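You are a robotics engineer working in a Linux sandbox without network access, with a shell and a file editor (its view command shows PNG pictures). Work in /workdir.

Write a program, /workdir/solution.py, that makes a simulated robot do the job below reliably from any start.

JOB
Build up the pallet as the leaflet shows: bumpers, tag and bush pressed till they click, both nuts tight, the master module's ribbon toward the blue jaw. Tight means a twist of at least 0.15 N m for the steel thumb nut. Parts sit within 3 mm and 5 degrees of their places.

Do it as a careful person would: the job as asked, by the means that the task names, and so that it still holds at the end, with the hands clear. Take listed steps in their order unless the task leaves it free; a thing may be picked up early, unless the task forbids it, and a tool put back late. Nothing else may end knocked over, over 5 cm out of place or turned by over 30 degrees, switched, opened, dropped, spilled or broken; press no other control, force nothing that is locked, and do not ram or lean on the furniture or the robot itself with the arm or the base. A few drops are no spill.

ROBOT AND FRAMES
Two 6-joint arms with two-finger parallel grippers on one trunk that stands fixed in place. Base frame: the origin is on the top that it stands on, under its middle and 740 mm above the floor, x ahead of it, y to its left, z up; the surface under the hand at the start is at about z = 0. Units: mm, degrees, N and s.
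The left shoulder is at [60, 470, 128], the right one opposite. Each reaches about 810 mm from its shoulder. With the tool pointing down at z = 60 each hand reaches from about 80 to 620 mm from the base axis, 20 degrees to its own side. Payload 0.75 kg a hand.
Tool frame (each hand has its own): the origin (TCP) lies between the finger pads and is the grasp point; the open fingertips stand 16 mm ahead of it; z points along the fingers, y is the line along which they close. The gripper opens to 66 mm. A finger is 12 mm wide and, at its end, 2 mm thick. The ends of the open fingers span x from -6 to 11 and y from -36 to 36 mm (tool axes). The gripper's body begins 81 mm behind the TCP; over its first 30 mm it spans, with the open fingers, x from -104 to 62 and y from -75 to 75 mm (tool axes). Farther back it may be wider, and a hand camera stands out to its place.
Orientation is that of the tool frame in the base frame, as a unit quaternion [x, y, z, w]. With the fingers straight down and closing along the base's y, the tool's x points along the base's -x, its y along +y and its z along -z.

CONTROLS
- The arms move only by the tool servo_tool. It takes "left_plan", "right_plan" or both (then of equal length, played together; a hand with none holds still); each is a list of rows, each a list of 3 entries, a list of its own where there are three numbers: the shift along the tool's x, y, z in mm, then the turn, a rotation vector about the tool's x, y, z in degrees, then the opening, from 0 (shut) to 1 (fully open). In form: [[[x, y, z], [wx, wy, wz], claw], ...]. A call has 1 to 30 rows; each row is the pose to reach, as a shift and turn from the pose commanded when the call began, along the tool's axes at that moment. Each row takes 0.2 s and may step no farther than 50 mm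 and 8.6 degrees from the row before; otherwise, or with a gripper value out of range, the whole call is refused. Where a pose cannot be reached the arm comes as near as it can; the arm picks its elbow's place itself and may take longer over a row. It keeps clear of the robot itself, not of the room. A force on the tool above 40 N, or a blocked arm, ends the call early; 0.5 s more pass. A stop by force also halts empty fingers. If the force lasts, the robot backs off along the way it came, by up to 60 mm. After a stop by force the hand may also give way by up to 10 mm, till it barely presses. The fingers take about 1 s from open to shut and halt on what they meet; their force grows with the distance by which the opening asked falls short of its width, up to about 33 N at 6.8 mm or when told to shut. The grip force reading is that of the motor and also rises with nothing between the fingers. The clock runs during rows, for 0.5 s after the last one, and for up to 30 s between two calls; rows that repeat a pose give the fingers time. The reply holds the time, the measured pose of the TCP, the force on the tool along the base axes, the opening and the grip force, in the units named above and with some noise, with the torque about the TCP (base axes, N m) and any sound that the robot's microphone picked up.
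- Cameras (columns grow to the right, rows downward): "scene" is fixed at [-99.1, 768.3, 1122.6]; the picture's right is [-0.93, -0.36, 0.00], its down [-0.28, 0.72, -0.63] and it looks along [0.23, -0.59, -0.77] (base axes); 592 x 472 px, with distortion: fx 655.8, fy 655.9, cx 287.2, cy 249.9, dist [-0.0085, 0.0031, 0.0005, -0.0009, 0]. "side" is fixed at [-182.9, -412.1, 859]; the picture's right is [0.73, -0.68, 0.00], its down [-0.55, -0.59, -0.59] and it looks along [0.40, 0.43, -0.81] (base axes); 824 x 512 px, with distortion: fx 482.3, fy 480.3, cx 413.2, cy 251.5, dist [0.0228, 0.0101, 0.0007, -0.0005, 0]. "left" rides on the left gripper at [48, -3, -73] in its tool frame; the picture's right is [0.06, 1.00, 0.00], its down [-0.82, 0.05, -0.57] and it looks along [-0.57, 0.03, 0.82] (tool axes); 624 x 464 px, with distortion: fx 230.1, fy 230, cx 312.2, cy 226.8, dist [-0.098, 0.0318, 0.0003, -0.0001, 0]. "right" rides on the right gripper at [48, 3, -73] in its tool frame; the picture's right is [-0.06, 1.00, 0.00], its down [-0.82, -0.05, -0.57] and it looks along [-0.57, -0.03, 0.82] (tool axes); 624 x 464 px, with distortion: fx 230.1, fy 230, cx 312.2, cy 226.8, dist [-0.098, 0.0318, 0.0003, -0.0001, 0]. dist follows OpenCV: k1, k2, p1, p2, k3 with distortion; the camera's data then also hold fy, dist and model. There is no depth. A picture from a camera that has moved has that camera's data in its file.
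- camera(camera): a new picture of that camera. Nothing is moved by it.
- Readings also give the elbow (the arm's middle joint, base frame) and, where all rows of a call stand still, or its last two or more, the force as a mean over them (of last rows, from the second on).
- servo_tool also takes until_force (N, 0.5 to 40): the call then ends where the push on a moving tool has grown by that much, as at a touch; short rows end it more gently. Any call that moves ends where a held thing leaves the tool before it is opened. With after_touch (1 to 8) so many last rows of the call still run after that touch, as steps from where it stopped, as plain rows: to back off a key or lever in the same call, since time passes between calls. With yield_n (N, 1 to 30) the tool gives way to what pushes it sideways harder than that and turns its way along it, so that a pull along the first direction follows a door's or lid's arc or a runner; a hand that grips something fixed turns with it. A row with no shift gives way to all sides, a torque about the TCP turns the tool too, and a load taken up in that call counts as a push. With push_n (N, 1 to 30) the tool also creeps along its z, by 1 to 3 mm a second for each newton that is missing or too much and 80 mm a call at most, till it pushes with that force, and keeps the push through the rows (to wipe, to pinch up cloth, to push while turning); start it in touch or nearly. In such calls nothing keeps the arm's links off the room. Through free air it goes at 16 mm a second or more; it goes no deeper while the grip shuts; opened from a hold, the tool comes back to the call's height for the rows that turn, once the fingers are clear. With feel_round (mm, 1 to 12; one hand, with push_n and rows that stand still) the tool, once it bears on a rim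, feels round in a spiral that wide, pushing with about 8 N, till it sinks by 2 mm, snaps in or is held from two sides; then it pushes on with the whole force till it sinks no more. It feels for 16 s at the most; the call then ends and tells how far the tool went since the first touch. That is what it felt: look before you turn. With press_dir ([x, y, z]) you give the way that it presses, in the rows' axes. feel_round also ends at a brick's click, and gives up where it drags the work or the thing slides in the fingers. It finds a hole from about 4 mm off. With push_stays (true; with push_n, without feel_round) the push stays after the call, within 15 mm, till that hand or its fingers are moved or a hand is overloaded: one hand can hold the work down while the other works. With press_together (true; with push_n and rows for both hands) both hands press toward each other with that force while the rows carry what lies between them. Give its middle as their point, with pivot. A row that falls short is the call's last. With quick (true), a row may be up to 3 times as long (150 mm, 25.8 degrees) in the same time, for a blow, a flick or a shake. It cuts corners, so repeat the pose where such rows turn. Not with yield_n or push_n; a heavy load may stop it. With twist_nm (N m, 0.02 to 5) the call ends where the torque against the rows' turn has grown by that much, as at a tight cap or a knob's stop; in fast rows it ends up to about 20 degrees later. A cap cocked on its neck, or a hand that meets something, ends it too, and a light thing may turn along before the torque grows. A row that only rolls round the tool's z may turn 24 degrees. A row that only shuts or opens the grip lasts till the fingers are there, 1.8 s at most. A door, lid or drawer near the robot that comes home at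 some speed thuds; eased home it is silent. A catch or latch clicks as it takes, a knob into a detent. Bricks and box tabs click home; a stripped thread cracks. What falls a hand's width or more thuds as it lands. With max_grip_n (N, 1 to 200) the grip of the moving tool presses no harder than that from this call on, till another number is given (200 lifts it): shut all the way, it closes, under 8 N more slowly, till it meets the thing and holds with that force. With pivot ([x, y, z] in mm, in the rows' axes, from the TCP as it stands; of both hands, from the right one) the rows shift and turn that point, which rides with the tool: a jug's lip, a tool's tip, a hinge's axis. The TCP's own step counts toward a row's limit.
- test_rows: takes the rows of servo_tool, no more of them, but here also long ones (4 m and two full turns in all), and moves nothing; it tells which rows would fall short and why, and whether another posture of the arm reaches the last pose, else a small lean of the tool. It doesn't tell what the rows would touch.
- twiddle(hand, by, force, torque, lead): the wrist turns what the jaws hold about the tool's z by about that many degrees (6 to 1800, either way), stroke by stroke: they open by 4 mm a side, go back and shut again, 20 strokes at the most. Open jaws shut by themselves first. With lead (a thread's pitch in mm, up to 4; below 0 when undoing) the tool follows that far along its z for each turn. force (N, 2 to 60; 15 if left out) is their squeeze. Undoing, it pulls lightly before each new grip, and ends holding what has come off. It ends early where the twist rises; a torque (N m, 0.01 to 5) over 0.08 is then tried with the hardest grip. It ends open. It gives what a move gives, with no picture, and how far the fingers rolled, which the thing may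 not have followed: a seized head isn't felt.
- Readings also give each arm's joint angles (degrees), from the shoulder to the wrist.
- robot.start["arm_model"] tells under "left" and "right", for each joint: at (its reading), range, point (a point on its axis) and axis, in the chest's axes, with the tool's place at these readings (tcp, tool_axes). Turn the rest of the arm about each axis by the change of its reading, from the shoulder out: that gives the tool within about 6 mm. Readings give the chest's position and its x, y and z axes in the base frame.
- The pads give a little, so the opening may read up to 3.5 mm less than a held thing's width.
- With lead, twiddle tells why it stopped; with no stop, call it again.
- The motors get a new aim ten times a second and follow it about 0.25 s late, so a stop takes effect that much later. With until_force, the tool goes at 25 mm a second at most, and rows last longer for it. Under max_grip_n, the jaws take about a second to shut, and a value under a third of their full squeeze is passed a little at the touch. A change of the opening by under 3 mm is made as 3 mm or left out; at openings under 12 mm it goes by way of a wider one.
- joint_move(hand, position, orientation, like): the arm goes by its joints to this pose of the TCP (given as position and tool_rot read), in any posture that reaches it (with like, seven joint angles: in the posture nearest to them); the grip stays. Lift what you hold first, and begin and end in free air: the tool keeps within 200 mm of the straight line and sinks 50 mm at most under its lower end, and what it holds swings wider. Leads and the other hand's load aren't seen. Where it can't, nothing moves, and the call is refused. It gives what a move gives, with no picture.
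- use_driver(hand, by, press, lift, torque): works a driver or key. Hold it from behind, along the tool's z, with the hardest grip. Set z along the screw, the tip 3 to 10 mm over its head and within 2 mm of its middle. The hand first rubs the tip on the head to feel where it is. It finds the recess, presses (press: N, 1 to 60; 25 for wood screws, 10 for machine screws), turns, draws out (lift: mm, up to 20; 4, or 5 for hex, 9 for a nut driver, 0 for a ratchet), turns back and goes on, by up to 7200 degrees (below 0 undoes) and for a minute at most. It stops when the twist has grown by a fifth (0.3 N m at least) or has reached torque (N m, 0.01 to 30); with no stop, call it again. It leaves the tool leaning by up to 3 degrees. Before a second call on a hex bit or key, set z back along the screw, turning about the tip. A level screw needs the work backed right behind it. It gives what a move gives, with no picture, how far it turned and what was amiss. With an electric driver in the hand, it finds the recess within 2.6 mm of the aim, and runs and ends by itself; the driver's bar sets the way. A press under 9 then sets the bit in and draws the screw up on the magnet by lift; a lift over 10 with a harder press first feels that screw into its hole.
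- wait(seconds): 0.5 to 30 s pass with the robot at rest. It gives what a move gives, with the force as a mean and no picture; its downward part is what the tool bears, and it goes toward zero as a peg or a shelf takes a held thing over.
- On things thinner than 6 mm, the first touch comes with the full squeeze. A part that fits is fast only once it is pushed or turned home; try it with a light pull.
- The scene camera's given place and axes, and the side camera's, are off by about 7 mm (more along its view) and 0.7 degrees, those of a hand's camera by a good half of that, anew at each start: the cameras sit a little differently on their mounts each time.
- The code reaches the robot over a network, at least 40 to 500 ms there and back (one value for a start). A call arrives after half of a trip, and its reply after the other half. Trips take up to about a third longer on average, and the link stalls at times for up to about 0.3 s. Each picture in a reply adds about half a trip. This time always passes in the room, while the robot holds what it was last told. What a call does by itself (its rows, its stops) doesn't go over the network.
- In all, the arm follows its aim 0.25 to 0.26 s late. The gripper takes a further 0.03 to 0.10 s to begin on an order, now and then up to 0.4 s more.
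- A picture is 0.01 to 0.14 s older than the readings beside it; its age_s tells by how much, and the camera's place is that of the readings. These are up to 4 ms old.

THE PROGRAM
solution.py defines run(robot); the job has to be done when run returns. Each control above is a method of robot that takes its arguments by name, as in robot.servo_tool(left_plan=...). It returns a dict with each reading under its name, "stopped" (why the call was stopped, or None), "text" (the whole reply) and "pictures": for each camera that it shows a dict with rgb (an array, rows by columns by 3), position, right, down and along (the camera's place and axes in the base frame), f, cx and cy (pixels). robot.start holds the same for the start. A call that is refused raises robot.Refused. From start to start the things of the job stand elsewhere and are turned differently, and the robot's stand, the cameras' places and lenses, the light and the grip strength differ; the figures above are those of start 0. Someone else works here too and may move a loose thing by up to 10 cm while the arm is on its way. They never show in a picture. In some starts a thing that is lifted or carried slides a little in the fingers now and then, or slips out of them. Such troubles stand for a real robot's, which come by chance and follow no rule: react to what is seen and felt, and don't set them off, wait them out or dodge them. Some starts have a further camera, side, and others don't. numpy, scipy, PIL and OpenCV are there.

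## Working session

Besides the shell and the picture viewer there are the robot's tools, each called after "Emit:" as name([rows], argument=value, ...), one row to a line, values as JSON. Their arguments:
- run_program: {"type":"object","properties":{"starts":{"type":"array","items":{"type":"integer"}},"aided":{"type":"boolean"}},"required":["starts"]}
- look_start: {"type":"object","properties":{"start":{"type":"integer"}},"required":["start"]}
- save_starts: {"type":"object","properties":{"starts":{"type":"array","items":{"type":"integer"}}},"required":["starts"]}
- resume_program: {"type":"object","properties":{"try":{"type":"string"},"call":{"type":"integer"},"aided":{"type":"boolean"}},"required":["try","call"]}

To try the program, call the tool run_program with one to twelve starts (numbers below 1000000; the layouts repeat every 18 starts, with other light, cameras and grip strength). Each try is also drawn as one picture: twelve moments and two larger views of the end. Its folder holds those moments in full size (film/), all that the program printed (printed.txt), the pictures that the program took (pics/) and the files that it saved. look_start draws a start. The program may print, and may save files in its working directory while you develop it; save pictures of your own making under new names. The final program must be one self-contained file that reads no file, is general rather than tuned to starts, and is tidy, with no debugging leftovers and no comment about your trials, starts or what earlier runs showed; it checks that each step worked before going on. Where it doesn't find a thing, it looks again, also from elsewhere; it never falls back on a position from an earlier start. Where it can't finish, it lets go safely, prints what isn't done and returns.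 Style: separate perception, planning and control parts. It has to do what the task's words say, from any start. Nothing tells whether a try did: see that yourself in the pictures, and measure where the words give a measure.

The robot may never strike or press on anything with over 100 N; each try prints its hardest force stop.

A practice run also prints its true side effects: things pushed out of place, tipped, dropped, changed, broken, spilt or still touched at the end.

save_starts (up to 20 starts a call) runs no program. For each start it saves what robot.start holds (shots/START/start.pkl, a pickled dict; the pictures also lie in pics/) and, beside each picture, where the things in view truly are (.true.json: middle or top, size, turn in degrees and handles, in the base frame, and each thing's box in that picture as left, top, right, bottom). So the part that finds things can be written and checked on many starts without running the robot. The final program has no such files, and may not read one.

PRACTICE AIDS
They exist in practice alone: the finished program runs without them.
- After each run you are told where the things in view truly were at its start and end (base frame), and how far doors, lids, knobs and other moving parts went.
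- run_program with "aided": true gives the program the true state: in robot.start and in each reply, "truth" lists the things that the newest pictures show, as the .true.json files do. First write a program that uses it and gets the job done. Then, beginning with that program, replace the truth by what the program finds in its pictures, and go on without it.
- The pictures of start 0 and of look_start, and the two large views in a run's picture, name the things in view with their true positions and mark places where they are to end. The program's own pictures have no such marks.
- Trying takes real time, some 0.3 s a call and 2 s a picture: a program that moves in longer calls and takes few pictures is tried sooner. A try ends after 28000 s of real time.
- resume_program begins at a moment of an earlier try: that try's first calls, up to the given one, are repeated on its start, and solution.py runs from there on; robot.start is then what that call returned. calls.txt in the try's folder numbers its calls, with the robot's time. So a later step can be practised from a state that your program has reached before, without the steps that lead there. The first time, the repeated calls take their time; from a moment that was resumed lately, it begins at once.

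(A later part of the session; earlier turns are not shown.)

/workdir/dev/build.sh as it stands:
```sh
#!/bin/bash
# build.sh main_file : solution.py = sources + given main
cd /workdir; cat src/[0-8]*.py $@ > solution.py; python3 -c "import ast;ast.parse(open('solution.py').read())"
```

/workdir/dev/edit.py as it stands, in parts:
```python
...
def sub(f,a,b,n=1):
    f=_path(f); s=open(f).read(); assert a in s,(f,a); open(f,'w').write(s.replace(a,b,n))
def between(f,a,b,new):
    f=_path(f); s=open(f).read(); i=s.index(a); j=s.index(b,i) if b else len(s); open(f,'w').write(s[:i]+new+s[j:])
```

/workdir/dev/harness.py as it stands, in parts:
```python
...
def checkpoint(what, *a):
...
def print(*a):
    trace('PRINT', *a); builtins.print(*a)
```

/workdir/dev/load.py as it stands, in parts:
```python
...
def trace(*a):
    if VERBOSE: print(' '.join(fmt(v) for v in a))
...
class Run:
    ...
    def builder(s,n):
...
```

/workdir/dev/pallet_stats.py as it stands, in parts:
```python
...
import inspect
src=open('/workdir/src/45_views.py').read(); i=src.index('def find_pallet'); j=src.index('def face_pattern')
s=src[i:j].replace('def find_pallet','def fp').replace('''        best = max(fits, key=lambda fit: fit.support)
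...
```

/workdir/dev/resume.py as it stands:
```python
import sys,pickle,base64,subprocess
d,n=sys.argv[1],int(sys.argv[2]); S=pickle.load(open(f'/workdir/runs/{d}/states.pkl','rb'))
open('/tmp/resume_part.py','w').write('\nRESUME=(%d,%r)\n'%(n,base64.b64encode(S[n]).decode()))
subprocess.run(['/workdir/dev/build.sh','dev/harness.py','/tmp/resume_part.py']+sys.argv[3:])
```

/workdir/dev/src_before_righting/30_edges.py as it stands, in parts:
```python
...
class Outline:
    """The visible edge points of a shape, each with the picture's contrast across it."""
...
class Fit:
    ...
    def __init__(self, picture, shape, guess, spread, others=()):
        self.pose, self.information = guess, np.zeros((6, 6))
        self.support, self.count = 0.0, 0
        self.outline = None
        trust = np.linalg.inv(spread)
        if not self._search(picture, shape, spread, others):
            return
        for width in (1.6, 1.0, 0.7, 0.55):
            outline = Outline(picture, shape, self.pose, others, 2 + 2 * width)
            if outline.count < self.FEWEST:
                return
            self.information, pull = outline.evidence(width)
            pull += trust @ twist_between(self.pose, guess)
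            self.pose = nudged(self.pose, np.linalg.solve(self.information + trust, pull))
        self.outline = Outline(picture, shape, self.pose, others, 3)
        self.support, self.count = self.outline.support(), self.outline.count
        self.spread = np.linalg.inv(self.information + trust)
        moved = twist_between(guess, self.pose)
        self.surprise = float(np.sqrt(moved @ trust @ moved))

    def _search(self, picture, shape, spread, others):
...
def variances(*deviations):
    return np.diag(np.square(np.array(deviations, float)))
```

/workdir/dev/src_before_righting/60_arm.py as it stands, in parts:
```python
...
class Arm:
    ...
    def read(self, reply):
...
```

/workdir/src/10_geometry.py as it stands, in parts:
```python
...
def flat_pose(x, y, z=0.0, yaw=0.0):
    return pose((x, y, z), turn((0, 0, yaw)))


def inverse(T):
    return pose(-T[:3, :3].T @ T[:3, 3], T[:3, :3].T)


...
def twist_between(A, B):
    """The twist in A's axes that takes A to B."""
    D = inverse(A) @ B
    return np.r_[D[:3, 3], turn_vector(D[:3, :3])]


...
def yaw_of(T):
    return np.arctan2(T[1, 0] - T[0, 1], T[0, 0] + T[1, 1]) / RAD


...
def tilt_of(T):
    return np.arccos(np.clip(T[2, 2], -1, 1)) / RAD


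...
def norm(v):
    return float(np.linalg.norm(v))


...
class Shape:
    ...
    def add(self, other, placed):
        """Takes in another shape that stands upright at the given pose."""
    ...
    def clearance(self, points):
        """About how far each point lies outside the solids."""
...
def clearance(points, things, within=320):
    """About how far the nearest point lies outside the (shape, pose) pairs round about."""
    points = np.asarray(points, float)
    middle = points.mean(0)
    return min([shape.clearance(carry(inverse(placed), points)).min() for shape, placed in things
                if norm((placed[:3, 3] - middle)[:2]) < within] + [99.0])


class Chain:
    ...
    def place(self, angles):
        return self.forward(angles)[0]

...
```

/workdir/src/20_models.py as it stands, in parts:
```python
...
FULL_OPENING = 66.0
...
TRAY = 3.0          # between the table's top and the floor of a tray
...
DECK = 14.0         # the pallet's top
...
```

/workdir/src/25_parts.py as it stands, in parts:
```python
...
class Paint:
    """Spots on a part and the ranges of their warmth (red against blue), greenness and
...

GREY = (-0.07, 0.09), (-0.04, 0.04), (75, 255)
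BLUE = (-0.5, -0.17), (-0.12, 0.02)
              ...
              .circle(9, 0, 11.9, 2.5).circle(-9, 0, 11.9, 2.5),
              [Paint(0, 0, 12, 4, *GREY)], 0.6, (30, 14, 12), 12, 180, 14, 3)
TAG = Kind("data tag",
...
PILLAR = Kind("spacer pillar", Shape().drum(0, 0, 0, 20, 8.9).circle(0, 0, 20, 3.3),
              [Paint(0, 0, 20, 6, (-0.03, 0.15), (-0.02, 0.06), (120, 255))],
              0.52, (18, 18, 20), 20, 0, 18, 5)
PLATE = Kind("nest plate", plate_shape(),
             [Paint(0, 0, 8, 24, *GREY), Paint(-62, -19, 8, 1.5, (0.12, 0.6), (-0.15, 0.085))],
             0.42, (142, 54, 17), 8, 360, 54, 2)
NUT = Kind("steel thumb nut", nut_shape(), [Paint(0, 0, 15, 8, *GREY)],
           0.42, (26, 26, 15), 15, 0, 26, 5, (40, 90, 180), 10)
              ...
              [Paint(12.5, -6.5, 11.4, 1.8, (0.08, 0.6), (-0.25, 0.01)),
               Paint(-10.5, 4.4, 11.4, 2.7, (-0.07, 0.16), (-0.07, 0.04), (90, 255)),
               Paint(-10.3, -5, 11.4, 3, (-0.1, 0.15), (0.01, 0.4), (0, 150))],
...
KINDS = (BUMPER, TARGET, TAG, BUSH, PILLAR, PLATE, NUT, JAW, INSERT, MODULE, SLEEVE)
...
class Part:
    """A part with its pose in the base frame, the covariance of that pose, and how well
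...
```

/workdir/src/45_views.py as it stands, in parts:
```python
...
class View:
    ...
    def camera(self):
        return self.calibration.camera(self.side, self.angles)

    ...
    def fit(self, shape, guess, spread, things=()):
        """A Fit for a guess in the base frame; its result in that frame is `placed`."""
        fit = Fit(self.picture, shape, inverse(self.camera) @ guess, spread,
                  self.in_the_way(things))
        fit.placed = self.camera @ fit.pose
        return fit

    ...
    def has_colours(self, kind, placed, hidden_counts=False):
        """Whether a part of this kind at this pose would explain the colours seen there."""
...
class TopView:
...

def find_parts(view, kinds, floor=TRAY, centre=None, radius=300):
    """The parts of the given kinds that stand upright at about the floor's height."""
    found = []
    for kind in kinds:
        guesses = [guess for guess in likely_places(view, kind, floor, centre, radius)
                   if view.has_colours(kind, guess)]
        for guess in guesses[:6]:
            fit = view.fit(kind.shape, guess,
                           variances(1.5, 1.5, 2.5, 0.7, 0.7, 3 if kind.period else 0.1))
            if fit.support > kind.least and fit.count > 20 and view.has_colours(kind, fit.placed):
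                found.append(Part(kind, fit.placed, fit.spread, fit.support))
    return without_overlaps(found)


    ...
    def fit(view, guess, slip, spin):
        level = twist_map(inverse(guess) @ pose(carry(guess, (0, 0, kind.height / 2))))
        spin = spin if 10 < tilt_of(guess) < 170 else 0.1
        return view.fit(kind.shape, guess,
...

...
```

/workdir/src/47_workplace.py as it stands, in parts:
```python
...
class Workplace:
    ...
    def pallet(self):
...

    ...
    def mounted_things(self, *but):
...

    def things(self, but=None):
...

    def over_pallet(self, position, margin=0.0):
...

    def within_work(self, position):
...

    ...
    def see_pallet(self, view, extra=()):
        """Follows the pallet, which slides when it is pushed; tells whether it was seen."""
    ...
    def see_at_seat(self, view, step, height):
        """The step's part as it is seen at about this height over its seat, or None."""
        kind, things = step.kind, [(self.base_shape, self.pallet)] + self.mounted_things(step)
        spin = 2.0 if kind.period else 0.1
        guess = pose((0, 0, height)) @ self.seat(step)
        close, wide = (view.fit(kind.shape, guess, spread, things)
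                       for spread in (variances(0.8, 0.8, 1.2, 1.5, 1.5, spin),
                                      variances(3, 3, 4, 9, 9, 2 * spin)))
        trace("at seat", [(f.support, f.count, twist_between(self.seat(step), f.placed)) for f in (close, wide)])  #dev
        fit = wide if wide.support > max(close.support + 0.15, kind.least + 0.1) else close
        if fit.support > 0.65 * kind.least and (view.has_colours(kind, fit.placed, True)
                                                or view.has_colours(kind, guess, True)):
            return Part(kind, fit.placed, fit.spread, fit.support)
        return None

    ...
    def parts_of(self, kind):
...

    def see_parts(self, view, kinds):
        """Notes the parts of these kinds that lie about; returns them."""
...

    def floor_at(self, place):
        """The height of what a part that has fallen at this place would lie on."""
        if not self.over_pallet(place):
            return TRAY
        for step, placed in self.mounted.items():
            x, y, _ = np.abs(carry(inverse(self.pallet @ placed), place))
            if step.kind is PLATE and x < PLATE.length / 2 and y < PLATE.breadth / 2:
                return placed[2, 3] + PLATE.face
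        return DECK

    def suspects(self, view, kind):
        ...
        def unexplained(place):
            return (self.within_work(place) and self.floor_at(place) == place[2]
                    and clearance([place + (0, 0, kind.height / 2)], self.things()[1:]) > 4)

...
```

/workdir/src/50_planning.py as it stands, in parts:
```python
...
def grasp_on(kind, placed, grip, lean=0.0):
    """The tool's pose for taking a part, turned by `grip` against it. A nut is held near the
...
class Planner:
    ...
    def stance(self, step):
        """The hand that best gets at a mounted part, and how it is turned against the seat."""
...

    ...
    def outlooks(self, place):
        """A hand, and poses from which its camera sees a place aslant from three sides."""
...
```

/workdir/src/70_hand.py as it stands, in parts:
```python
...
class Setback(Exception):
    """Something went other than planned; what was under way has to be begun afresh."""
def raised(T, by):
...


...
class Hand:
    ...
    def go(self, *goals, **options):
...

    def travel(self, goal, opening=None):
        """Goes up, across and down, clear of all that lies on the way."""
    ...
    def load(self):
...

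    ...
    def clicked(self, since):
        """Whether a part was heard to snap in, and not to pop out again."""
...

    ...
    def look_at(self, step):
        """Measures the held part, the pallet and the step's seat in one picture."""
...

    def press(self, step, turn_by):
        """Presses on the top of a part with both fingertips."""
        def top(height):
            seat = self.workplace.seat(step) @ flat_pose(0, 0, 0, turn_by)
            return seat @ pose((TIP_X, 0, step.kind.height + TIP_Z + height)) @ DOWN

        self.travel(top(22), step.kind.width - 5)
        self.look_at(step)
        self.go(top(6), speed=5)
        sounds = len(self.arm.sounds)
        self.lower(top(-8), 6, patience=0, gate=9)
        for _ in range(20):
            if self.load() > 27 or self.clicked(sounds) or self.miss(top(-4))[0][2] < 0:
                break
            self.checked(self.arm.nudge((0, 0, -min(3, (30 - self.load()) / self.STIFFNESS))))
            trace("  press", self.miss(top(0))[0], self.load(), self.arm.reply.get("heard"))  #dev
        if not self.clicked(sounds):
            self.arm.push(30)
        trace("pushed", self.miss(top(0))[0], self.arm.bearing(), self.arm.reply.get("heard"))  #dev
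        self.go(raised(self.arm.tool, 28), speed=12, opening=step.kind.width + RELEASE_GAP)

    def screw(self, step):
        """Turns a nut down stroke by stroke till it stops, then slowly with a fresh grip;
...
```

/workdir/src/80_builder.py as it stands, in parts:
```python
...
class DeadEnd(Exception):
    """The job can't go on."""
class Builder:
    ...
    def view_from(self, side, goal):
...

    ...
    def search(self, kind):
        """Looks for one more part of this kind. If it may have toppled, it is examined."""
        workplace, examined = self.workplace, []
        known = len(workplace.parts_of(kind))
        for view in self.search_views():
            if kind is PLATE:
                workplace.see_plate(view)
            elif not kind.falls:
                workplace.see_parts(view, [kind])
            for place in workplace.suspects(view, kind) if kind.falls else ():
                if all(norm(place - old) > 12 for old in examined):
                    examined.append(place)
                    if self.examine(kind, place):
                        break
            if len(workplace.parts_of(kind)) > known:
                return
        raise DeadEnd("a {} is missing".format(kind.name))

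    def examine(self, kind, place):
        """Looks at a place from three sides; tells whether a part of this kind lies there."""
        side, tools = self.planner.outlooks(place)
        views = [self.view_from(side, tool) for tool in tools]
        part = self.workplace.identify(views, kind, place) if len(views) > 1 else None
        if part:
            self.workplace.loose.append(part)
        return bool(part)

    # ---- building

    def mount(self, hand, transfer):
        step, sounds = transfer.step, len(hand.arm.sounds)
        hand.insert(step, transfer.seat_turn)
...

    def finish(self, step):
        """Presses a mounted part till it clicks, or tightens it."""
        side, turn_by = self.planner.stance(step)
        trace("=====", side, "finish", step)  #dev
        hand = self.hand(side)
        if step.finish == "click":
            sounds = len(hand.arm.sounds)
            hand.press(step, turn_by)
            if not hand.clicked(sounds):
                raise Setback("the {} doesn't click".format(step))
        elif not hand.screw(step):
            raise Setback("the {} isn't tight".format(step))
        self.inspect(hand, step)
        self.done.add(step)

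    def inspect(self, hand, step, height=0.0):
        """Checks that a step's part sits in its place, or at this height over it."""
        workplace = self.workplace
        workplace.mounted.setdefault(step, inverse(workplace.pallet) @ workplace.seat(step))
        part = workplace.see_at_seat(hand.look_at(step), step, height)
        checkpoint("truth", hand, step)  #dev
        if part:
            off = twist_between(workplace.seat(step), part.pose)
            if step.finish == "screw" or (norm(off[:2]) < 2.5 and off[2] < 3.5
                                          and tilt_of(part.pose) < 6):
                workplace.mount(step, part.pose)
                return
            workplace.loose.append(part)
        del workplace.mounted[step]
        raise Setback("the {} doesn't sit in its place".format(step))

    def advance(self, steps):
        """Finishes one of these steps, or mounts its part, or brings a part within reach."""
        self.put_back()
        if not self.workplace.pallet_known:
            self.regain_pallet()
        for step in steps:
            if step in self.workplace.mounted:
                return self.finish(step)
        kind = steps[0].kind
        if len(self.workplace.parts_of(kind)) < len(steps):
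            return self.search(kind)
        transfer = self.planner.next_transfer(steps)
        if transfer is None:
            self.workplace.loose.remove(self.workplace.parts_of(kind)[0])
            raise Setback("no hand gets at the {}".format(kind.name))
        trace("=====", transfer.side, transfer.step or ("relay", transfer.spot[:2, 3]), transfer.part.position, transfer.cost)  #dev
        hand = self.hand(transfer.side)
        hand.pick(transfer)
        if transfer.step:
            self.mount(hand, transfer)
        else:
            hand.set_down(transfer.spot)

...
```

```bash
cd /workdir && cat dev/edit.py && cat > /tmp/e.py <<'E'
exec(open('/workdir/dev/edit.py').read())
sub('25_parts','GREY = (-0.07, 0.09), (-0.04, 0.04), (75, 255)','GREY = (-0.07, 0.09), (-0.04, 0.04)')
sub('25_parts','[Paint(0, 0, 12, 4, *GREY)]','[Paint(0, 0, 12, 4, *GREY, (50, 255))]')
sub('25_parts','(-0.03, 0.15), (-0.02, 0.06), (120, 255))]','(-0.03, 0.18), (-0.02, 0.06), (90, 255))]')
sub('25_parts','''             [Paint(0, 0, 8, 24, *GREY), Paint(-62, -19, 8, 1.5, (0.12, 0.6), (-0.15, 0.085))],''',
'''             [Paint(0, 0, 8, 24, *GREY, (75, 255)),
              Paint(-62, -19, 8, 1.5, (0.12, 0.6), (-0.15, 0.085))],''')
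sub('25_parts','[Paint(0, 0, 15, 8, *GREY)]','[Paint(0, 0, 15, 8, *GREY, (60, 255))]')
sub('25_parts','(-0.07, 0.04), (90, 255))','(-0.07, 0.04), (80, 255))')
sub('45_views','''def find_parts(view, kinds, floor=TRAY, centre=None, radius=300):
    """The parts of the given kinds that stand upright at about the floor's height."""''',
'''def find_parts(view, kinds, floor=TRAY, centre=None, radius=300, sway=0.7):
    """The parts of the given kinds that stand at about the floor's height, upright within
    about `sway` degrees."""''')
sub('45_views','variances(1.5, 1.5, 2.5, 0.7, 0.7, 3 if kind.period else 0.1))','variances(1.5, 1.5, 2.5, sway, sway, 3 if kind.period else 0.1))')
sub('47_workplace','''        if fit.support > 0.65 * kind.least and (view.has_colours(kind, fit.placed, True)
                                                or view.has_colours(kind, guess, True)):''',
'''        coloured = any(view.has_colours(kind, placed, True) for placed in (fit.placed, guess))
        if fit.support > (0.65 * kind.least if coloured else 0.8):''')
sub('47_workplace','''    def floor_at(self, place):''','''    def see_on_pallet(self, view, kind):
        """Looks for a part that has fallen onto the pallet, or onto what is mounted there."""
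        middle = self.pallet[:3, 3]
        if norm(view.camera[:2, 3] - middle[:2]) < 150:
            found = [part for floor in np.arange(DECK, 66, 7)
                     for part in find_parts(view, [kind], floor, middle, 100, 6)
                     if part.support > kind.least + 0.15 and self.over_pallet(part.position)
                     and self.vacant(part.position, kind)]
            trace("on pallet", [(p.position, tilt_of(p.pose), p.support) for p in found])  #dev
            self.loose += sorted(found, key=lambda part: part.support)[-1:]

    def vacant(self, place, kind):
        """Whether no known part is where the middle of one that stood at this place would be."""
        return clearance([place + (0, 0, kind.height / 2)], self.things()[1:]) > 4

    def floor_at(self, place):''')
sub('47_workplace','''            return (self.within_work(place) and self.floor_at(place) == place[2]
                    and clearance([place + (0, 0, kind.height / 2)], self.things()[1:]) > 4)''',
'''            return (self.within_work(place) and self.floor_at(place) == place[2]
                    and self.vacant(place, kind))''')
sub('80_builder','''                workplace.see_parts(view, [kind])
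            for place''','''                workplace.see_parts(view, [kind])
                workplace.see_on_pallet(view, kind)
            for place''')
between('80_builder','    def finish(self, step):','    def advance(self, steps):','''    def finish(self, step):
        """Presses a mounted part till it clicks, or tightens it, as its step asks."""
        side, turn_by = self.planner.stance(step)
        trace("=====", side, "finish", step)  #dev
        hand = self.hand(side)
        if step.finish == "click":
            sounds = len(hand.arm.sounds)
            hand.press(step, turn_by)
            if not hand.clicked(sounds):
                raise Setback("the {} doesn't click".format(step))
        elif step.finish == "screw":
            if not hand.screw(step):
                raise Setback("the {} isn't tight".format(step))
        else:
            hand.hover(step, turn_by)
        self.inspect(hand, step)
        self.done.add(step)

    def seat_views(self, hand, step):
        """A view of a step's seat from where the hand is, then from other sides."""
        yield hand.look_at(step)
        side, tools = self.planner.outlooks(self.workplace.seat(step)[:3, 3])
        for tool in tools:
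            hand = self.hand(side)
            hand.travel(tool, FULL_OPENING)
            yield hand.look_at(step)

    def inspect(self, hand, step, height=0.0):
        """Checks that a step's part sits in its place, or at this height over it."""
        workplace = self.workplace
        workplace.mounted.setdefault(step, inverse(workplace.pallet) @ workplace.seat(step))
        sightings = (workplace.see_at_seat(view, step, height)
                     for view in self.seat_views(hand, step))
        part = next(filter(None, sightings), None)
        checkpoint("truth", hand, step)  #dev
        if part:
            off = twist_between(workplace.seat(step), part.pose)
            if step.finish == "screw" or (norm(off[:2]) < 2.5 and off[2] < 3.5
                                          and tilt_of(part.pose) < 6):
                workplace.mount(step, part.pose)
                return
            workplace.loose.append(part)
        del workplace.mounted[step]
        raise Setback("the {} doesn't sit in its place".format(step))

''')
sub('70_hand','''    def press(self, step, turn_by):''','''    def hover(self, step, turn_by):
        """Goes over a mounted part as if it had just been let go."""
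        kind, seat = step.kind, self.workplace.seat(step) @ flat_pose(0, 0, 0, turn_by)
        self.travel(raised(grasp_on(kind, seat, 0), kind.height + 18), FULL_OPENING)

    def press(self, step, turn_by):''')
E
python3 /tmp/e.py && sed -n '/def finish/,/def advance/p' src/80_builder.py | tail -8; grep -n "def clearance" -A22 src/10_geometry.py | head -70
```

```text
def _path(f): return f if '/' in f else '/workdir/src/'+f+('' if f.endswith('.py') else '.py')
def sub(f,a,b,n=1):
    f=_path(f); s=open(f).read(); assert a in s,(f,a); open(f,'w').write(s.replace(a,b,n))
def between(f,a,b,new):
    f=_path(f); s=open(f).read(); i=s.index(a); j=s.index(b,i) if b else len(s); open(f,'w').write(s[:i]+new+s[j:])
                                          and tilt_of(part.pose) < 6):
                workplace.mount(step, part.pose)
                return
            workplace.loose.append(part)
        del workplace.mounted[step]
        raise Setback("the {} doesn't sit in its place".format(step))

    def advance(self, steps):
202:    def clearance(self, points):
203-        """About how far each point lies outside the solids."""
204-        gap = np.full(len(points), np.inf)
205-        for x, y, bottom, top, radius in self.drums:
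206-            sideways = np.hypot(points[:, 0] - x, points[:, 1] - y) - radius
207-            gap = np.minimum(gap, np.maximum.reduce([sideways, points[:, 2] - top,
208-                                                     bottom - points[:, 2]]))
209-        for planes in self.hulls:
210-            gap = np.minimum(gap, (points @ planes[:, :3].T + planes[:, 3]).max(1))
211-        return gap
212-
213-
214:def clearance(points, things, within=320):
215-    """About how far the nearest point lies outside the (shape, pose) pairs round about."""
216-    points = np.asarray(points, float)
217-    middle = points.mean(0)
218-    return min([shape.clearance(carry(inverse(placed), points)).min() for shape, placed in things
219-                if norm((placed[:3, 3] - middle)[:2]) < within] + [99.0])
220-
221-
222-class Chain:
223-    """The six moving joints of an arm."""
224-
225-    JOINTS = [0, 1, 3, 4, 5, 6]
226-    REACH = 599.0       # from the shoulder to the wrist, with the elbow still a little bent
227-
228-    def __init__(self, model, chest):
229-        self.rest = np.array(model["at"], float)[self.JOINTS]
230-        self.limits = np.array(model["range"], float)[self.JOINTS]
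231-        self.points = np.array(model["point"], float)[self.JOINTS] + chest
232-        axes = np.array(model["axis"], float)[self.JOINTS]
233-        self.axes = axes / np.linalg.norm(axes, axis=1, keepdims=True)
234-        self.tool = pose(np.array(model["tcp"]) + chest,
235-                         Rotation.from_matrix(np.array(model["tool_axes"]).T).as_matrix())
236-        self.shoulder = self.points[1]
```

```bash
cd /workdir && cat > /tmp/q.py <<'E'
exec(open('/workdir/dev/load.py').read())
d,n0=sys.argv[1],int(sys.argv[2])
R=Run(d); b=R.builder(n0+1); w=b.workplace
for n in R.cam:
    if n<=n0: continue
    v,_=R.view(n,b)
    if norm(v.camera[:2,3]-w.pallet[:2,3])>150: continue
    for k in KINDS:
        if k in (PLATE,NUT): continue
        keep=list(w.loose); t=time.time(); w.see_on_pallet(v,k); t=time.time()-t
        for p in w.loose[len(keep):]: print(d,n,k.name,p.position,'tilt %.1f yaw %.0f sup %.2f  %.1fs'%(tilt_of(p.pose),yaw_of(p.pose),p.support,t),flush=True)
        w.loose=keep
    print(n,v.tool[:3,3],flush=True)
E
export OMP_NUM_THREADS=1; (timeout 550 python3 /tmp/q.py 038_start51 676 >/tmp/o1 2>&1) & (timeout 550 python3 /tmp/q.py 038_start48 338 >/tmp/o2 2>&1) ; wait; cat /tmp/o1 /tmp/o2
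```

```text
038_start51 678 sleeve bush [ 211.05 -159.69   27.7 ] tilt 1.0 yaw 0 sup 0.89  0.9s
038_start51 678 master module [275.27 -92.75  56.27] tilt 0.3 yaw -92 sup 0.65  1.6s
678 [275.27 -89.45 141.86]
038_start51 680 sleeve bush [ 335.79 -158.34   27.68] tilt 2.1 yaw 0 sup 0.93  0.9s
038_start51 680 nest insert [280.47 -85.22  60.53] tilt 1.7 yaw 89 sup 0.70  2.5s
680 [276.39 -88.74 139.22]
038_start51 701 corner bumper [337.54 -33.52  27.99] tilt 16.0 yaw 0 sup 0.73  0.6s
038_start51 701 sleeve bush [ 335.72 -155.12   28.19] tilt 1.3 yaw -0 sup 0.92  0.9s
038_start51 701 nest insert [276.41 -94.94  21.29] tilt 2.1 yaw 89 sup 0.73  2.4s
038_start51 701 master module [275.19 -92.53  54.82] tilt 4.7 yaw -92 sup 0.61  1.4s
701 [318.32  -0.54 145.34]
038_start51 703 corner bumper [208.46 -32.62  26.56] tilt 10.5 yaw 0 sup 0.71  0.7s
038_start51 703 sleeve bush [329.88 -34.09  28.81] tilt 1.5 yaw 0 sup 0.93  0.8s
703 [214.35   0.89 148.78]
038_start51 708 corner bumper [ 325.97 -107.85   36.34] tilt 16.1 yaw -0 sup 0.80  0.6s
038_start51 708 sleeve bush [337.86 -44.58  28.5 ] tilt 1.5 yaw 0 sup 0.94  0.8s
708 [ 317.83 -149.74  151.83]
038_start51 710 sleeve bush [ 328.75 -167.17   27.96] tilt 1.4 yaw -0 sup 0.96  0.8s
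710 [ 214.51 -155.01  147.91]
038_start51 712 corner bumper [ 205.86 -165.1    26.42] tilt 10.4 yaw 0 sup 0.73  0.6s
038_start51 712 sleeve bush [ 327.27 -166.98   29.17] tilt 0.2 yaw 0 sup 0.91  0.7s
712 [ 184.99 -149.97  151.53]
038_start51 745 sleeve bush [337.46 -34.04  27.05] tilt 1.0 yaw 0 sup 0.89  0.5s
745 [325.99   4.36 105.16]
038_start51 747 sleeve bush [207.44 -33.47  28.23] tilt 1.3 yaw -0 sup 0.86  0.5s
747 [214.36  -0.82 111.02]
038_start51 749 sleeve bush [ 206.12 -156.27   25.33] tilt 1.9 yaw -0 sup 0.77  0.5s
749 [186.6    1.01 107.97]
038_start51 752 sleeve bush [ 335.44 -168.75   27.19] tilt 1.1 yaw -0 sup 0.92  0.9s
752 [ 318.72 -151.33  110.17]
038_start51 754 sleeve bush [ 326.27 -168.57   27.44] tilt 1.4 yaw -0 sup 0.92  1.0s
754 [ 215.   -154.07  109.36]
038_start51 756 sleeve bush [ 326.33 -168.26   27.6 ] tilt 1.3 yaw -0 sup 0.91  1.1s
038_start51 756 master module [274.12 -93.45  56.5 ] tilt 2.2 yaw -92 sup 0.64  1.8s
756 [ 185.   -149.45  109.96]
038_start48 341 sleeve bush [209.73  66.37  29.94] tilt 1.1 yaw -0 sup 0.96  0.9s
038_start48 341 spacer pillar [273.37  59.14  19.03] tilt 1.0 yaw -0 sup 0.80  0.8s
341 [274.56  63.42 141.  ]
038_start48 343 corner bumper [323.08   3.19  36.18] tilt 15.8 yaw -0 sup 0.85  0.6s
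038_start48 343 sleeve bush [333.64  63.    29.61] tilt 1.3 yaw -0 sup 0.90  0.6s
038_start48 343 spacer pillar [274.63  58.56  14.73] tilt 0.7 yaw -0 sup 0.79  0.3s
343 [276.05  64.16 140.2 ]
038_start48 351 sleeve bush [334.29  74.14  29.43] tilt 1.6 yaw 0 sup 0.94  0.9s
038_start48 351 spacer pillar [274.42  60.06  14.77] tilt 0.5 yaw -0 sup 0.79  0.5s
351 [320.01 149.07 151.32]
038_start48 363 sleeve bush [334.2   61.66  29.96] tilt 1.0 yaw 0 sup 0.91  0.7s
038_start48 363 spacer pillar [274.42  57.5   19.17] tilt 0.5 yaw -0 sup 0.79  0.5s
363 [315.31  -1.72 150.69]
038_start48 365 data tag [214.36  25.01  23.69] tilt 3.3 yaw -0 sup 0.75  0.4s
038_start48 365 sleeve bush [329.29 -61.05  28.53] tilt 1.9 yaw 0 sup 0.95  0.9s
038_start48 365 spacer pillar [274.61  58.11  15.38] tilt 0.8 yaw 0 sup 0.76  0.7s
365 [212.38  -0.76 153.11]
038_start48 367 corner bumper [330.93  63.77  25.61] tilt 0.9 yaw -0 sup 0.71  0.6s
038_start48 367 data tag [213.6   25.26  24.41] tilt 3.1 yaw -0 sup 0.74  0.3s
038_start48 367 sleeve bush [327.77 -60.46  29.64] tilt 1.9 yaw 0 sup 0.95  0.8s
038_start48 367 spacer pillar [271.1   56.91  20.58] tilt 1.6 yaw -0 sup 0.79  0.7s
367 [185.63  -0.97 148.96]
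038_start48 370 sleeve bush [335.21 -71.16  29.96] tilt 1.5 yaw 0 sup 0.93  0.7s
038_start48 370 spacer pillar [274.51  57.89  14.49] tilt 0.7 yaw -0 sup 0.73  0.6s
370 [ 323.24 -147.5   154.39]
038_start48 395 sleeve bush [333.67  73.37  28.21] tilt 1.7 yaw 0 sup 0.80  0.4s
395 [321.62 148.55 108.02]
038_start48 407 sleeve bush [335.45 -62.13  28.08] tilt 1.0 yaw -0 sup 0.93  0.8s
038_start48 407 spacer pillar [274.73  57.99  15.51] tilt 0.3 yaw 0 sup 0.77  0.5s
407 [316.18  -6.15 116.49]
038_start48 409 sleeve bush [327.14  59.75  27.21] tilt 1.4 yaw 0 sup 0.95  1.0s
038_start48 409 spacer pillar [274.17  57.64  15.65] tilt 1.3 yaw -0 sup 0.81  0.5s
409 [215.17   1.09 114.34]
038_start48 411 corner bumper [205.63 -62.29  27.82] tilt 15.3 yaw 0 sup 0.81  0.7s
038_start48 411 sleeve bush [204.36  58.71  27.87] tilt 1.1 yaw 0 sup 0.93  0.9s
038_start48 411 spacer pillar [274.11  57.92  15.64] tilt 1.5 yaw -0 sup 0.80  0.5s
411 [184.23  -0.32 108.99]
```

```bash
cd /workdir && cat > /tmp/e.py <<'E'
exec(open('/workdir/dev/edit.py').read())
between('47_workplace','    def see_on_pallet(','    def vacant(','''    def see_on_pallet(self, views, kind):
        """Looks for a part that has fallen onto the pallet or onto what is mounted there.
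        One view doesn't tell its height, so a second one has to bear it out."""
        found, things = [], self.mounted_things()
        for view, floor in itertools.product(views, np.arange(DECK, 66, 7)):
            for lead in find_parts(view, [kind], floor, self.pallet[:3, 3], 100, 6):
                spread = lead.spread + variances(1, 1, 1, 1, 1, 1 if kind.period else 0.1)
                for other in set(views) - {view}:
                    fit = other.fit(kind.shape, lead.pose, spread, things)
                    support = view.support(kind.shape, fit.placed, things)
                    part = Part(kind, fit.placed, fit.spread, fit.support)
                    if (min(fit.support, lead.support) > kind.least + 0.05 and fit.count > 20
                            and other.has_colours(kind, fit.placed)
                            and self.over_pallet(part.position) and self.vacant(part.position, kind)):
                        trace("on pallet", kind.name, part.position, tilt_of(part.pose), lead.support, fit.support, support, fit.surprise)  #dev
                        found.append(part)
        self.loose += sorted(found, key=lambda part: part.support)[-1:]

''')
sub('80_builder','''                workplace.see_on_pallet(view, kind)
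''','')
E
python3 /tmp/e.py; cat > /tmp/q.py <<'E'
exec(open('/workdir/dev/load.py').read())
d,n0=sys.argv[1],int(sys.argv[2])
R=Run(d); b=R.builder(n0+1); w=b.workplace
for pair in sys.argv[3:]:
    vs=[R.view(int(n),b)[0] for n in pair.split(',')]
    for v in vs: w.see_pallet(v)
    print(pair); VERBOSE=True
    for k in KINDS:
        if k in (PLATE,NUT): continue
        keep=list(w.loose); w.see_on_pallet(vs,k); w.loose=keep
    VERBOSE=False
E
export OMP_NUM_THREADS=1; (timeout 550 python3 /tmp/q.py 038_start51 676 678,680 701,703 708,710 754,756 >/tmp/o1 2>&1) & (timeout 550 python3 /tmp/q.py 038_start48 338 341,343 363,365 407,409 >/tmp/o2 2>&1) ; wait; cat /tmp/o1 /tmp/o2
```

```text
678,680
Traceback (most recent call last):
  File "/tmp/q.py", line 10, in <module>
    keep=list(w.loose); w.see_on_pallet(vs,k); w.loose=keep
                        ~~~~~~~~~~~~~~~^^^^^^
  File "/workdir/src/47_workplace.py", line 149, in see_on_pallet
    part = Part(kind, fit.placed, fit.spread, fit.support)
                                  ^^^^^^^^^^
AttributeError: 'Fit' object has no attribute 'spread'
341,343
Traceback (most recent call last):
  File "/tmp/q.py", line 10, in <module>
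    keep=list(w.loose); w.see_on_pallet(vs,k); w.loose=keep
                        ~~~~~~~~~~~~~~~^^^^^^
  File "/workdir/src/47_workplace.py", line 149, in see_on_pallet
    part = Part(kind, fit.placed, fit.spread, fit.support)
                                  ^^^^^^^^^^
AttributeError: 'Fit' object has no attribute 'spread'
```

```bash
cd /workdir && cat > /tmp/e.py <<'E'
exec(open('/workdir/dev/edit.py').read())
sub('30_edges','''        self.pose, self.information = guess, np.zeros((6, 6))
        self.support, self.count = 0.0, 0
        self.outline = None
''','''        self.pose, self.spread, self.information = guess, spread, np.zeros((6, 6))
        self.support, self.count = 0.0, 0
        self.outline, self.surprise = None, 0.0  #dev
''')
sub('30_edges','''        self.outline = Outline(picture, shape, self.pose, others, 3)
        self.support, self.count = self.outline.support(), self.outline.count
        self.spread = np.linalg.inv(self.information + trust)
        moved = twist_between(guess, self.pose)
        self.surprise = float(np.sqrt(moved @ trust @ moved))
''','''        outline = Outline(picture, shape, self.pose, others, 3)
        self.support, self.count = outline.support(), outline.count
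        self.spread = np.linalg.inv(self.information + trust)
        moved, self.outline = twist_between(guess, self.pose), outline  #dev
        self.surprise = float(np.sqrt(moved @ trust @ moved))  #dev
''')
E
python3 /tmp/e.py; grep -n "surprise\|\.outline" src/*.py | grep -v "#dev"
export OMP_NUM_THREADS=1; (timeout 550 python3 /tmp/q.py 038_start51 676 678,680 701,703 708,710 754,756 >/tmp/o1 2>&1) & (timeout 550 python3 /tmp/q.py 038_start48 338 341,343 363,365 407,409 >/tmp/o2 2>&1) ; wait; cat /tmp/o1 /tmp/o2
```

```text
678,680
on pallet sleeve bush [337.7 -36.2 27.2] 0.25 0.77 0.85 0.14 3.77
on pallet sleeve bush [337.0 -36.2 28.9] 0.59 0.88 0.92 0.15 4.36
on pallet sleeve bush [214.3 -33.8 26.2] 11.32 0.86 0.69 0.09 4.25
on pallet sleeve bush [328.9 -97.9 26.6] 6.54 0.77 0.61 0.45 3.95
on pallet sleeve bush [336.4 -36.3 30.3] 0.67 0.81 0.90 0.14 5.49
on pallet sleeve bush [327.1 -95.8 31.6] 9.36 0.69 0.65 0.24 6.22
on pallet sleeve bush [215.2 -34.1 27.8] 6.79 0.68 0.73 0.05 4.95
on pallet sleeve bush [335.5 -36.4 32.1] 0.62 0.63 0.78 0.11 7.26
on pallet sleeve bush [336.0 -39.1 25.8] 0.77 0.83 0.81 0.12 3.65
on pallet sleeve bush [335.2 -39.5 27.1] 1.25 0.92 0.85 0.12 4.11
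on pallet sleeve bush [211.8 -37.0 26.2] 11.94 0.80 0.72 0.07 4.24
on pallet sleeve bush [325.9 -99.1 29.0] 8.68 0.69 0.67 0.27 3.87
on pallet sleeve bush [334.6 -39.8 28.1] 1.50 0.89 0.87 0.10 4.51
on pallet sleeve bush [212.8 -38.4 28.7] 1.77 0.71 0.77 0.12 5.21
on pallet sleeve bush [333.8 -40.2 29.5] 2.17 0.71 0.88 0.10 5.16
on pallet master module [274.9 -92.5 57.2] 1.22 0.65 0.61 0.54 1.74
on pallet master module [275.0 -92.4 56.9] 0.49 0.57 0.59 0.56 2.27
701,703
on pallet sleeve bush [333.2 -34.4 25.0] 1.84 0.89 0.83 0.11 5.29
on pallet sleeve bush [332.1 -34.2 26.2] 1.91 0.85 0.87 0.09 6.10
on pallet sleeve bush [338.0 -33.7 26.1] 1.02 0.81 0.77 0.14 4.66
on pallet sleeve bush [337.1 -33.3 28.5] 0.94 0.92 0.87 0.11 6.30
on pallet sleeve bush [337.2 -33.4 28.1] 1.02 0.92 0.86 0.12 5.96
708,710
on pallet sleeve bush [331.1 -167.5 25.5] 1.40 0.84 0.89 0.16 6.29
on pallet sleeve bush [336.9 -167.2 25.6] 0.96 0.87 0.75 0.12 4.88
on pallet sleeve bush [336.0 -167.0 28.2] 0.89 0.95 0.84 0.12 6.39
on pallet sleeve bush [336.2 -167.0 27.7] 0.85 0.96 0.81 0.12 6.21
754,756
on pallet corner bumper [329.1 -169.2 25.9] 3.48 0.71 0.65 0.65 0.79
on pallet sleeve bush [328.8 -168.1 25.3] 1.47 0.86 0.92 0.83 0.82
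on pallet sleeve bush [205.8 -166.3 25.3] 0.47 0.66 0.78 0.55 1.46
on pallet sleeve bush [326.2 -168.1 27.7] 1.21 0.90 0.92 0.80 0.84
on pallet sleeve bush [205.5 -166.3 26.4] 0.72 0.81 0.85 0.53 0.83
on pallet sleeve bush [326.7 -168.1 27.2] 1.35 0.91 0.93 0.81 0.66
on pallet sleeve bush [205.1 -166.4 27.8] 2.06 0.84 0.91 0.52 0.84
on pallet sleeve bush [327.8 -47.4 27.7] 1.85 0.76 0.89 0.60 1.25
on pallet sleeve bush [323.1 -168.1 30.4] 0.51 0.74 0.84 0.72 1.76
on pallet sleeve bush [203.9 -166.4 32.0] 7.18 0.73 0.75 0.49 1.17
on pallet sleeve bush [321.6 -51.9 33.3] 0.87 0.64 0.76 0.48 1.58
on pallet sleeve bush [202.7 -166.4 35.6] 10.55 0.64 0.73 0.23 1.40
on pallet sleeve bush [328.5 -168.5 25.3] 1.40 0.88 0.94 0.79 0.81
on pallet sleeve bush [206.2 -166.5 25.5] 0.99 0.64 0.79 0.61 1.58
on pallet sleeve bush [326.0 -168.5 27.6] 1.11 0.89 0.95 0.74 0.84
on pallet sleeve bush [206.0 -166.6 26.4] 0.94 0.82 0.83 0.60 0.64
on pallet sleeve bush [326.5 -168.5 27.1] 1.31 0.91 0.95 0.76 0.73
on pallet sleeve bush [205.7 -166.6 27.4] 1.39 0.91 0.85 0.60 0.69
on pallet sleeve bush [328.3 -47.8 27.2] 2.06 0.85 0.82 0.63 1.19
on pallet sleeve bush [322.6 -168.5 30.6] 0.46 0.72 0.85 0.66 1.84
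on pallet sleeve bush [203.9 -166.9 34.3] 9.28 0.72 0.72 0.41 1.07
on pallet sleeve bush [322.5 -52.3 32.3] 1.14 0.68 0.68 0.45 1.68
on pallet master module [273.9 -93.6 56.8] 2.32 0.58 0.65 0.64 0.81
on pallet master module [273.7 -93.6 56.8] 2.01 0.64 0.64 0.65 0.48
on pallet master module [271.6 -95.3 59.3] 1.17 0.55 0.58 0.63 2.56
341,343
on pallet sleeve bush [211.8 62.8 26.7] 0.12 0.87 0.75 0.06 4.14
on pallet sleeve bush [334.9 63.7 26.6] 0.95 0.84 0.81 0.14 3.86
on pallet sleeve bush [212.1 62.6 27.9] 1.48 0.97 0.81 0.09 4.81
on pallet sleeve bush [334.2 63.3 28.5] 1.33 0.94 0.88 0.13 4.44
on pallet sleeve bush [212.3 62.4 28.9] 1.71 0.95 0.81 0.07 5.08
on pallet sleeve bush [333.5 62.8 30.1] 1.32 0.88 0.90 0.12 5.24
on pallet sleeve bush [212.6 62.1 29.7] 0.94 0.79 0.82 0.04 5.49
on pallet sleeve bush [332.8 62.4 31.9] 1.01 0.65 0.86 0.10 6.63
on pallet sleeve bush [331.9 66.9 27.6] 1.57 0.90 0.92 0.13 4.46
on pallet sleeve bush [208.8 66.6 28.7] 9.46 0.64 0.88 0.07 4.66
on pallet sleeve bush [331.1 66.8 29.0] 1.66 0.86 0.94 0.13 5.12
on pallet sleeve bush [209.8 66.2 30.0] 0.51 0.80 0.96 0.14 5.03
on pallet sleeve bush [330.2 66.8 30.6] 2.11 0.68 0.92 0.13 6.12
on pallet spacer pillar [274.6 58.4 15.4] 0.43 0.79 0.81 0.54 0.94
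on pallet spacer pillar [274.5 58.0 17.2] 0.32 0.80 0.79 0.36 1.74
on pallet spacer pillar [274.3 57.5 19.9] 0.60 0.68 0.74 0.22 3.14
on pallet spacer pillar [274.1 56.8 23.2] 1.43 0.58 0.63 0.17 5.35
on pallet spacer pillar [274.3 59.0 15.5] 0.26 0.79 0.78 0.51 1.04
on pallet spacer pillar [273.8 59.0 17.6] 0.63 0.77 0.80 0.34 1.53
on pallet spacer pillar [273.3 59.0 19.4] 0.94 0.64 0.80 0.25 2.67
363,365
on pallet sleeve bush [330.6 62.9 25.5] 1.61 0.91 0.86 0.13 5.01
on pallet sleeve bush [329.3 62.4 27.0] 1.66 0.90 0.90 0.13 5.95
on pallet sleeve bush [330.3 -61.4 27.1] 1.77 0.89 0.92 0.14 5.99
on pallet sleeve bush [327.8 61.8 28.7] 1.43 0.72 0.93 0.10 7.09
on pallet sleeve bush [329.1 -60.9 28.6] 2.23 0.70 0.94 0.14 7.02
on pallet sleeve bush [336.2 -61.2 26.2] 0.52 0.84 0.77 0.10 4.20
on pallet sleeve bush [335.3 -60.3 29.0] 0.90 0.94 0.88 0.09 5.77
on pallet sleeve bush [335.5 62.9 25.6] 0.94 0.79 0.76 0.14 3.87
on pallet sleeve bush [335.4 -60.4 28.7] 1.03 0.95 0.88 0.10 5.55
on pallet sleeve bush [334.3 61.8 28.8] 0.77 0.94 0.90 0.09 5.58
on pallet spacer pillar [274.1 57.8 15.8] 0.60 0.80 0.77 0.61 0.73
on pallet spacer pillar [273.2 57.4 17.5] 0.83 0.79 0.79 0.36 1.43
on pallet spacer pillar [272.4 56.9 19.2] 1.19 0.68 0.78 0.26 2.57
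on pallet spacer pillar [274.4 58.2 16.0] 0.16 0.77 0.80 0.63 0.72
on pallet spacer pillar [274.3 57.6 18.2] 0.55 0.76 0.80 0.38 2.11
on pallet spacer pillar [274.2 56.8 20.6] 1.01 0.69 0.75 0.22 4.67
407,409
on pallet spacer pillar [273.9 57.5 15.6] 0.88 0.77 0.81 0.45 1.03
on pallet spacer pillar [273.2 57.0 16.9] 1.26 0.75 0.82 0.27 1.80
on pallet spacer pillar [272.4 56.4 18.3] 1.87 0.59 0.81 0.13 3.34
on pallet spacer pillar [274.6 57.7 15.8] 0.45 0.81 0.77 0.57 1.09
on pallet spacer pillar [274.6 57.0 17.4] 0.73 0.78 0.77 0.35 2.85
```

```bash
cd /workdir && cat > /tmp/e.py <<'E'
exec(open('/workdir/dev/edit.py').read())
between('47_workplace','    def see_on_pallet(','    def vacant(','''    def see_on_pallet(self, views, kind):
        """Looks for a part that has fallen onto the pallet or onto what is mounted there.
        One view doesn't tell its height, so it has to suit two of them."""
        found, things = [], self.mounted_things()
        slip = variances(1, 1, 1, 1, 1, 1 if kind.period else 0.1)
        for view, floor in itertools.product(views, np.arange(DECK, 66, 7)):
            for lead in find_parts(view, [kind], floor, self.pallet[:3, 3], 100, 6):
                for other in set(views) - {view}:
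                    fit = other.fit(kind.shape, lead.pose, lead.spread + slip, things)
                    if fit.support > kind.least and other.has_colours(kind, fit.placed):
                        found.append(Part(kind, fit.placed, fit.spread,
                                          view.support(kind.shape, fit.placed, things)))
        found = [part for part in found if part.support > 0.85 * kind.least
                 and self.over_pallet(part.position) and self.vacant(part.position, kind)]
        trace("on pallet", kind.name, [(p.position, tilt_of(p.pose), p.support) for p in found])  #dev
        self.loose += sorted(found, key=lambda part: part.support)[-1:]

''')
sub('80_builder','''            if len(workplace.parts_of(kind)) > known:
                return
        raise DeadEnd("a {} is missing".format(kind.name))

    def examine(self, kind, place):
        """Looks at a place from three sides; tells whether a part of this kind lies there."""
        side, tools = self.planner.outlooks(place)
        views = [self.view_from(side, tool) for tool in tools]
''','''            if len(workplace.parts_of(kind)) > known:
                return
        views = self.views_of(workplace.pallet[:3, 3])
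        for view in views:
            workplace.see_pallet(view)
        workplace.see_on_pallet(views, kind)
        if len(workplace.parts_of(kind)) == known:
            raise DeadEnd("a {} is missing".format(kind.name))

    def views_of(self, place):
        side, tools = self.planner.outlooks(place)
        return [self.view_from(side, tool) for tool in tools]

    def examine(self, kind, place):
        """Looks at a place from three sides; tells whether a part of this kind lies there."""
        views = self.views_of(place)
''')
E
python3 /tmp/e.py; python3 dev/resume.py 038_start51 676; ls runs/038_start51; grep -n "676\|677" runs/038_start51/calls.txt | head -3 | cut -c1-200
```

```text
calls.txt
film
film.png
log.pkl
pics
printed.txt
solution.py
states.pkl
trace.txt
462:462 676.3 s servo_tool
463:463 677.1 s servo_tool
676:676 1047.4 s servo_tool
```

Emit:
resume_program(try="038_start51", call=676, aided=true)

```text
start 51: the program ran to its end; ended at 1351 s after 202 calls; force stops 0; side effects: none; picture: runs/039_start51/film.png
truly, at the start (base frame, mm): switch target middle [249.0, -308.0, 10.0], turned 19.0 degrees; spacer pillar middle [197.0, 246.0, 14.0], turned -69.0 degrees; spacer pillar middle [301.0, -465.0, 14.0], turned -71.0 degrees; nest plate middle [281.0, 203.0, 13.0], turned -69.0 degrees; nest insert middle [317.0, -301.0, 11.0], turned -71.0 degrees; jaw block middle [339.0, -368.0, 15.0], turned -71.0 degrees; master module middle [361.0, -431.0, 18.0], turned 109.0 degrees; lens sleeve middle [244.0, 125.0, 16.0], turned -69.0 degrees; corner bumper middle [136.0, 223.0, 11.0], turned -69.0 degrees; corner bumper middle [240.0, -485.0, 11.0], turned -71.0 degrees; corner bumper middle [157.0, 169.0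, 11.0], turned -69.0 degrees; corner bumper middle [221.0, -430.0, 11.0], turned -71.0 degrees; steel thumb nut middle [219.0, 190.0, 12.0], turned -69.0 degrees; steel thumb nut middle [282.0, -408.0, 12.0], turned -71.0 degrees; data tag middle [179.0, 111.0, 11.0], turned -69.0 degrees; sleeve bush middle [201.0, -372.0, 11.0], turned -71.0 degrees
truly, at the end (base frame, mm): switch target middle [216.0, -128.0, 20.0], turned -90.0 degrees; spacer pillar middle [275.0, -45.0, 24.0], turned -69.0 degrees; spacer pillar middle [273.0, -161.0, 24.0], turned -73.0 degrees; nest plate middle [275.0, -102.0, 42.0], turned -90.0 degrees; nest insert middle [275.0, -90.0, 49.0], turned -90.0 degrees; jaw block middle [275.0, -122.0, 52.0], turned -90.0 degrees; master module middle [276.0, -89.0, 66.0], turned -90.0 degrees; lens sleeve middle [332.0, -103.0, 29.0], turned -164.0 degrees; corner bumper middle [209.0, -36.0, 21.0], turned -70.0 degrees; corner bumper middle [340.0, -169.0, 21.0], turned -87.0 degrees; corner bumper middle [341.0, -37.0, 21.0], turned -73.0 degrees; corner bumper middle [208.0, -168.0, 21.0], turned 138.0 degrees; steel thumb nut middle [275.0, -45.0, 49.0], turned -91.0 degrees; steel thumb nut middle [274.0, -161.0, 49.0], turned -96.0 degrees; data tag middle [216.0, -77.0, 21.0], turned -74.0 degrees; sleeve bush middle [332.0, -103.0, 21.0], turned -85.0 degrees
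done 16
```

```bash
cd /workdir && grep "on pallet\|=====" runs/039_start51/trace.txt | cut -c1-330; dev/build.sh dev/harness.py
```

```text
774 on pallet master module (([276.8 -88.2 49.4] 11.99 0.44) ([274.9 -93.4 56.3] 0.35 0.44) ([276.1 -93.2 55.2] 2.59 0.44) ([275.5 -93.2 55.8] 2.20 0.54) ([274.9 -94.0 57.1] 1.87 0.47) ([275.5 -92.9 55.2] 2.20 0.62) ([274.8 -93.2 56.9] 1.75 0.45) ([275.8 -93.3 56.1] 1.56 0.52))
774 ===== right (relay [158.0 -64.0]) [275.5 -92.9 55.2] 22.67
793 ===== right master module at (-11.75, 0) [158.0 -64.1 0.6] 10.93
819 ===== left (relay [150.0 -64.0]) [237.3 118.6 0.7] 21.44
839 ===== right lens sleeve at (0, 58) [150.1 -65.1 0.8] 9.05
```

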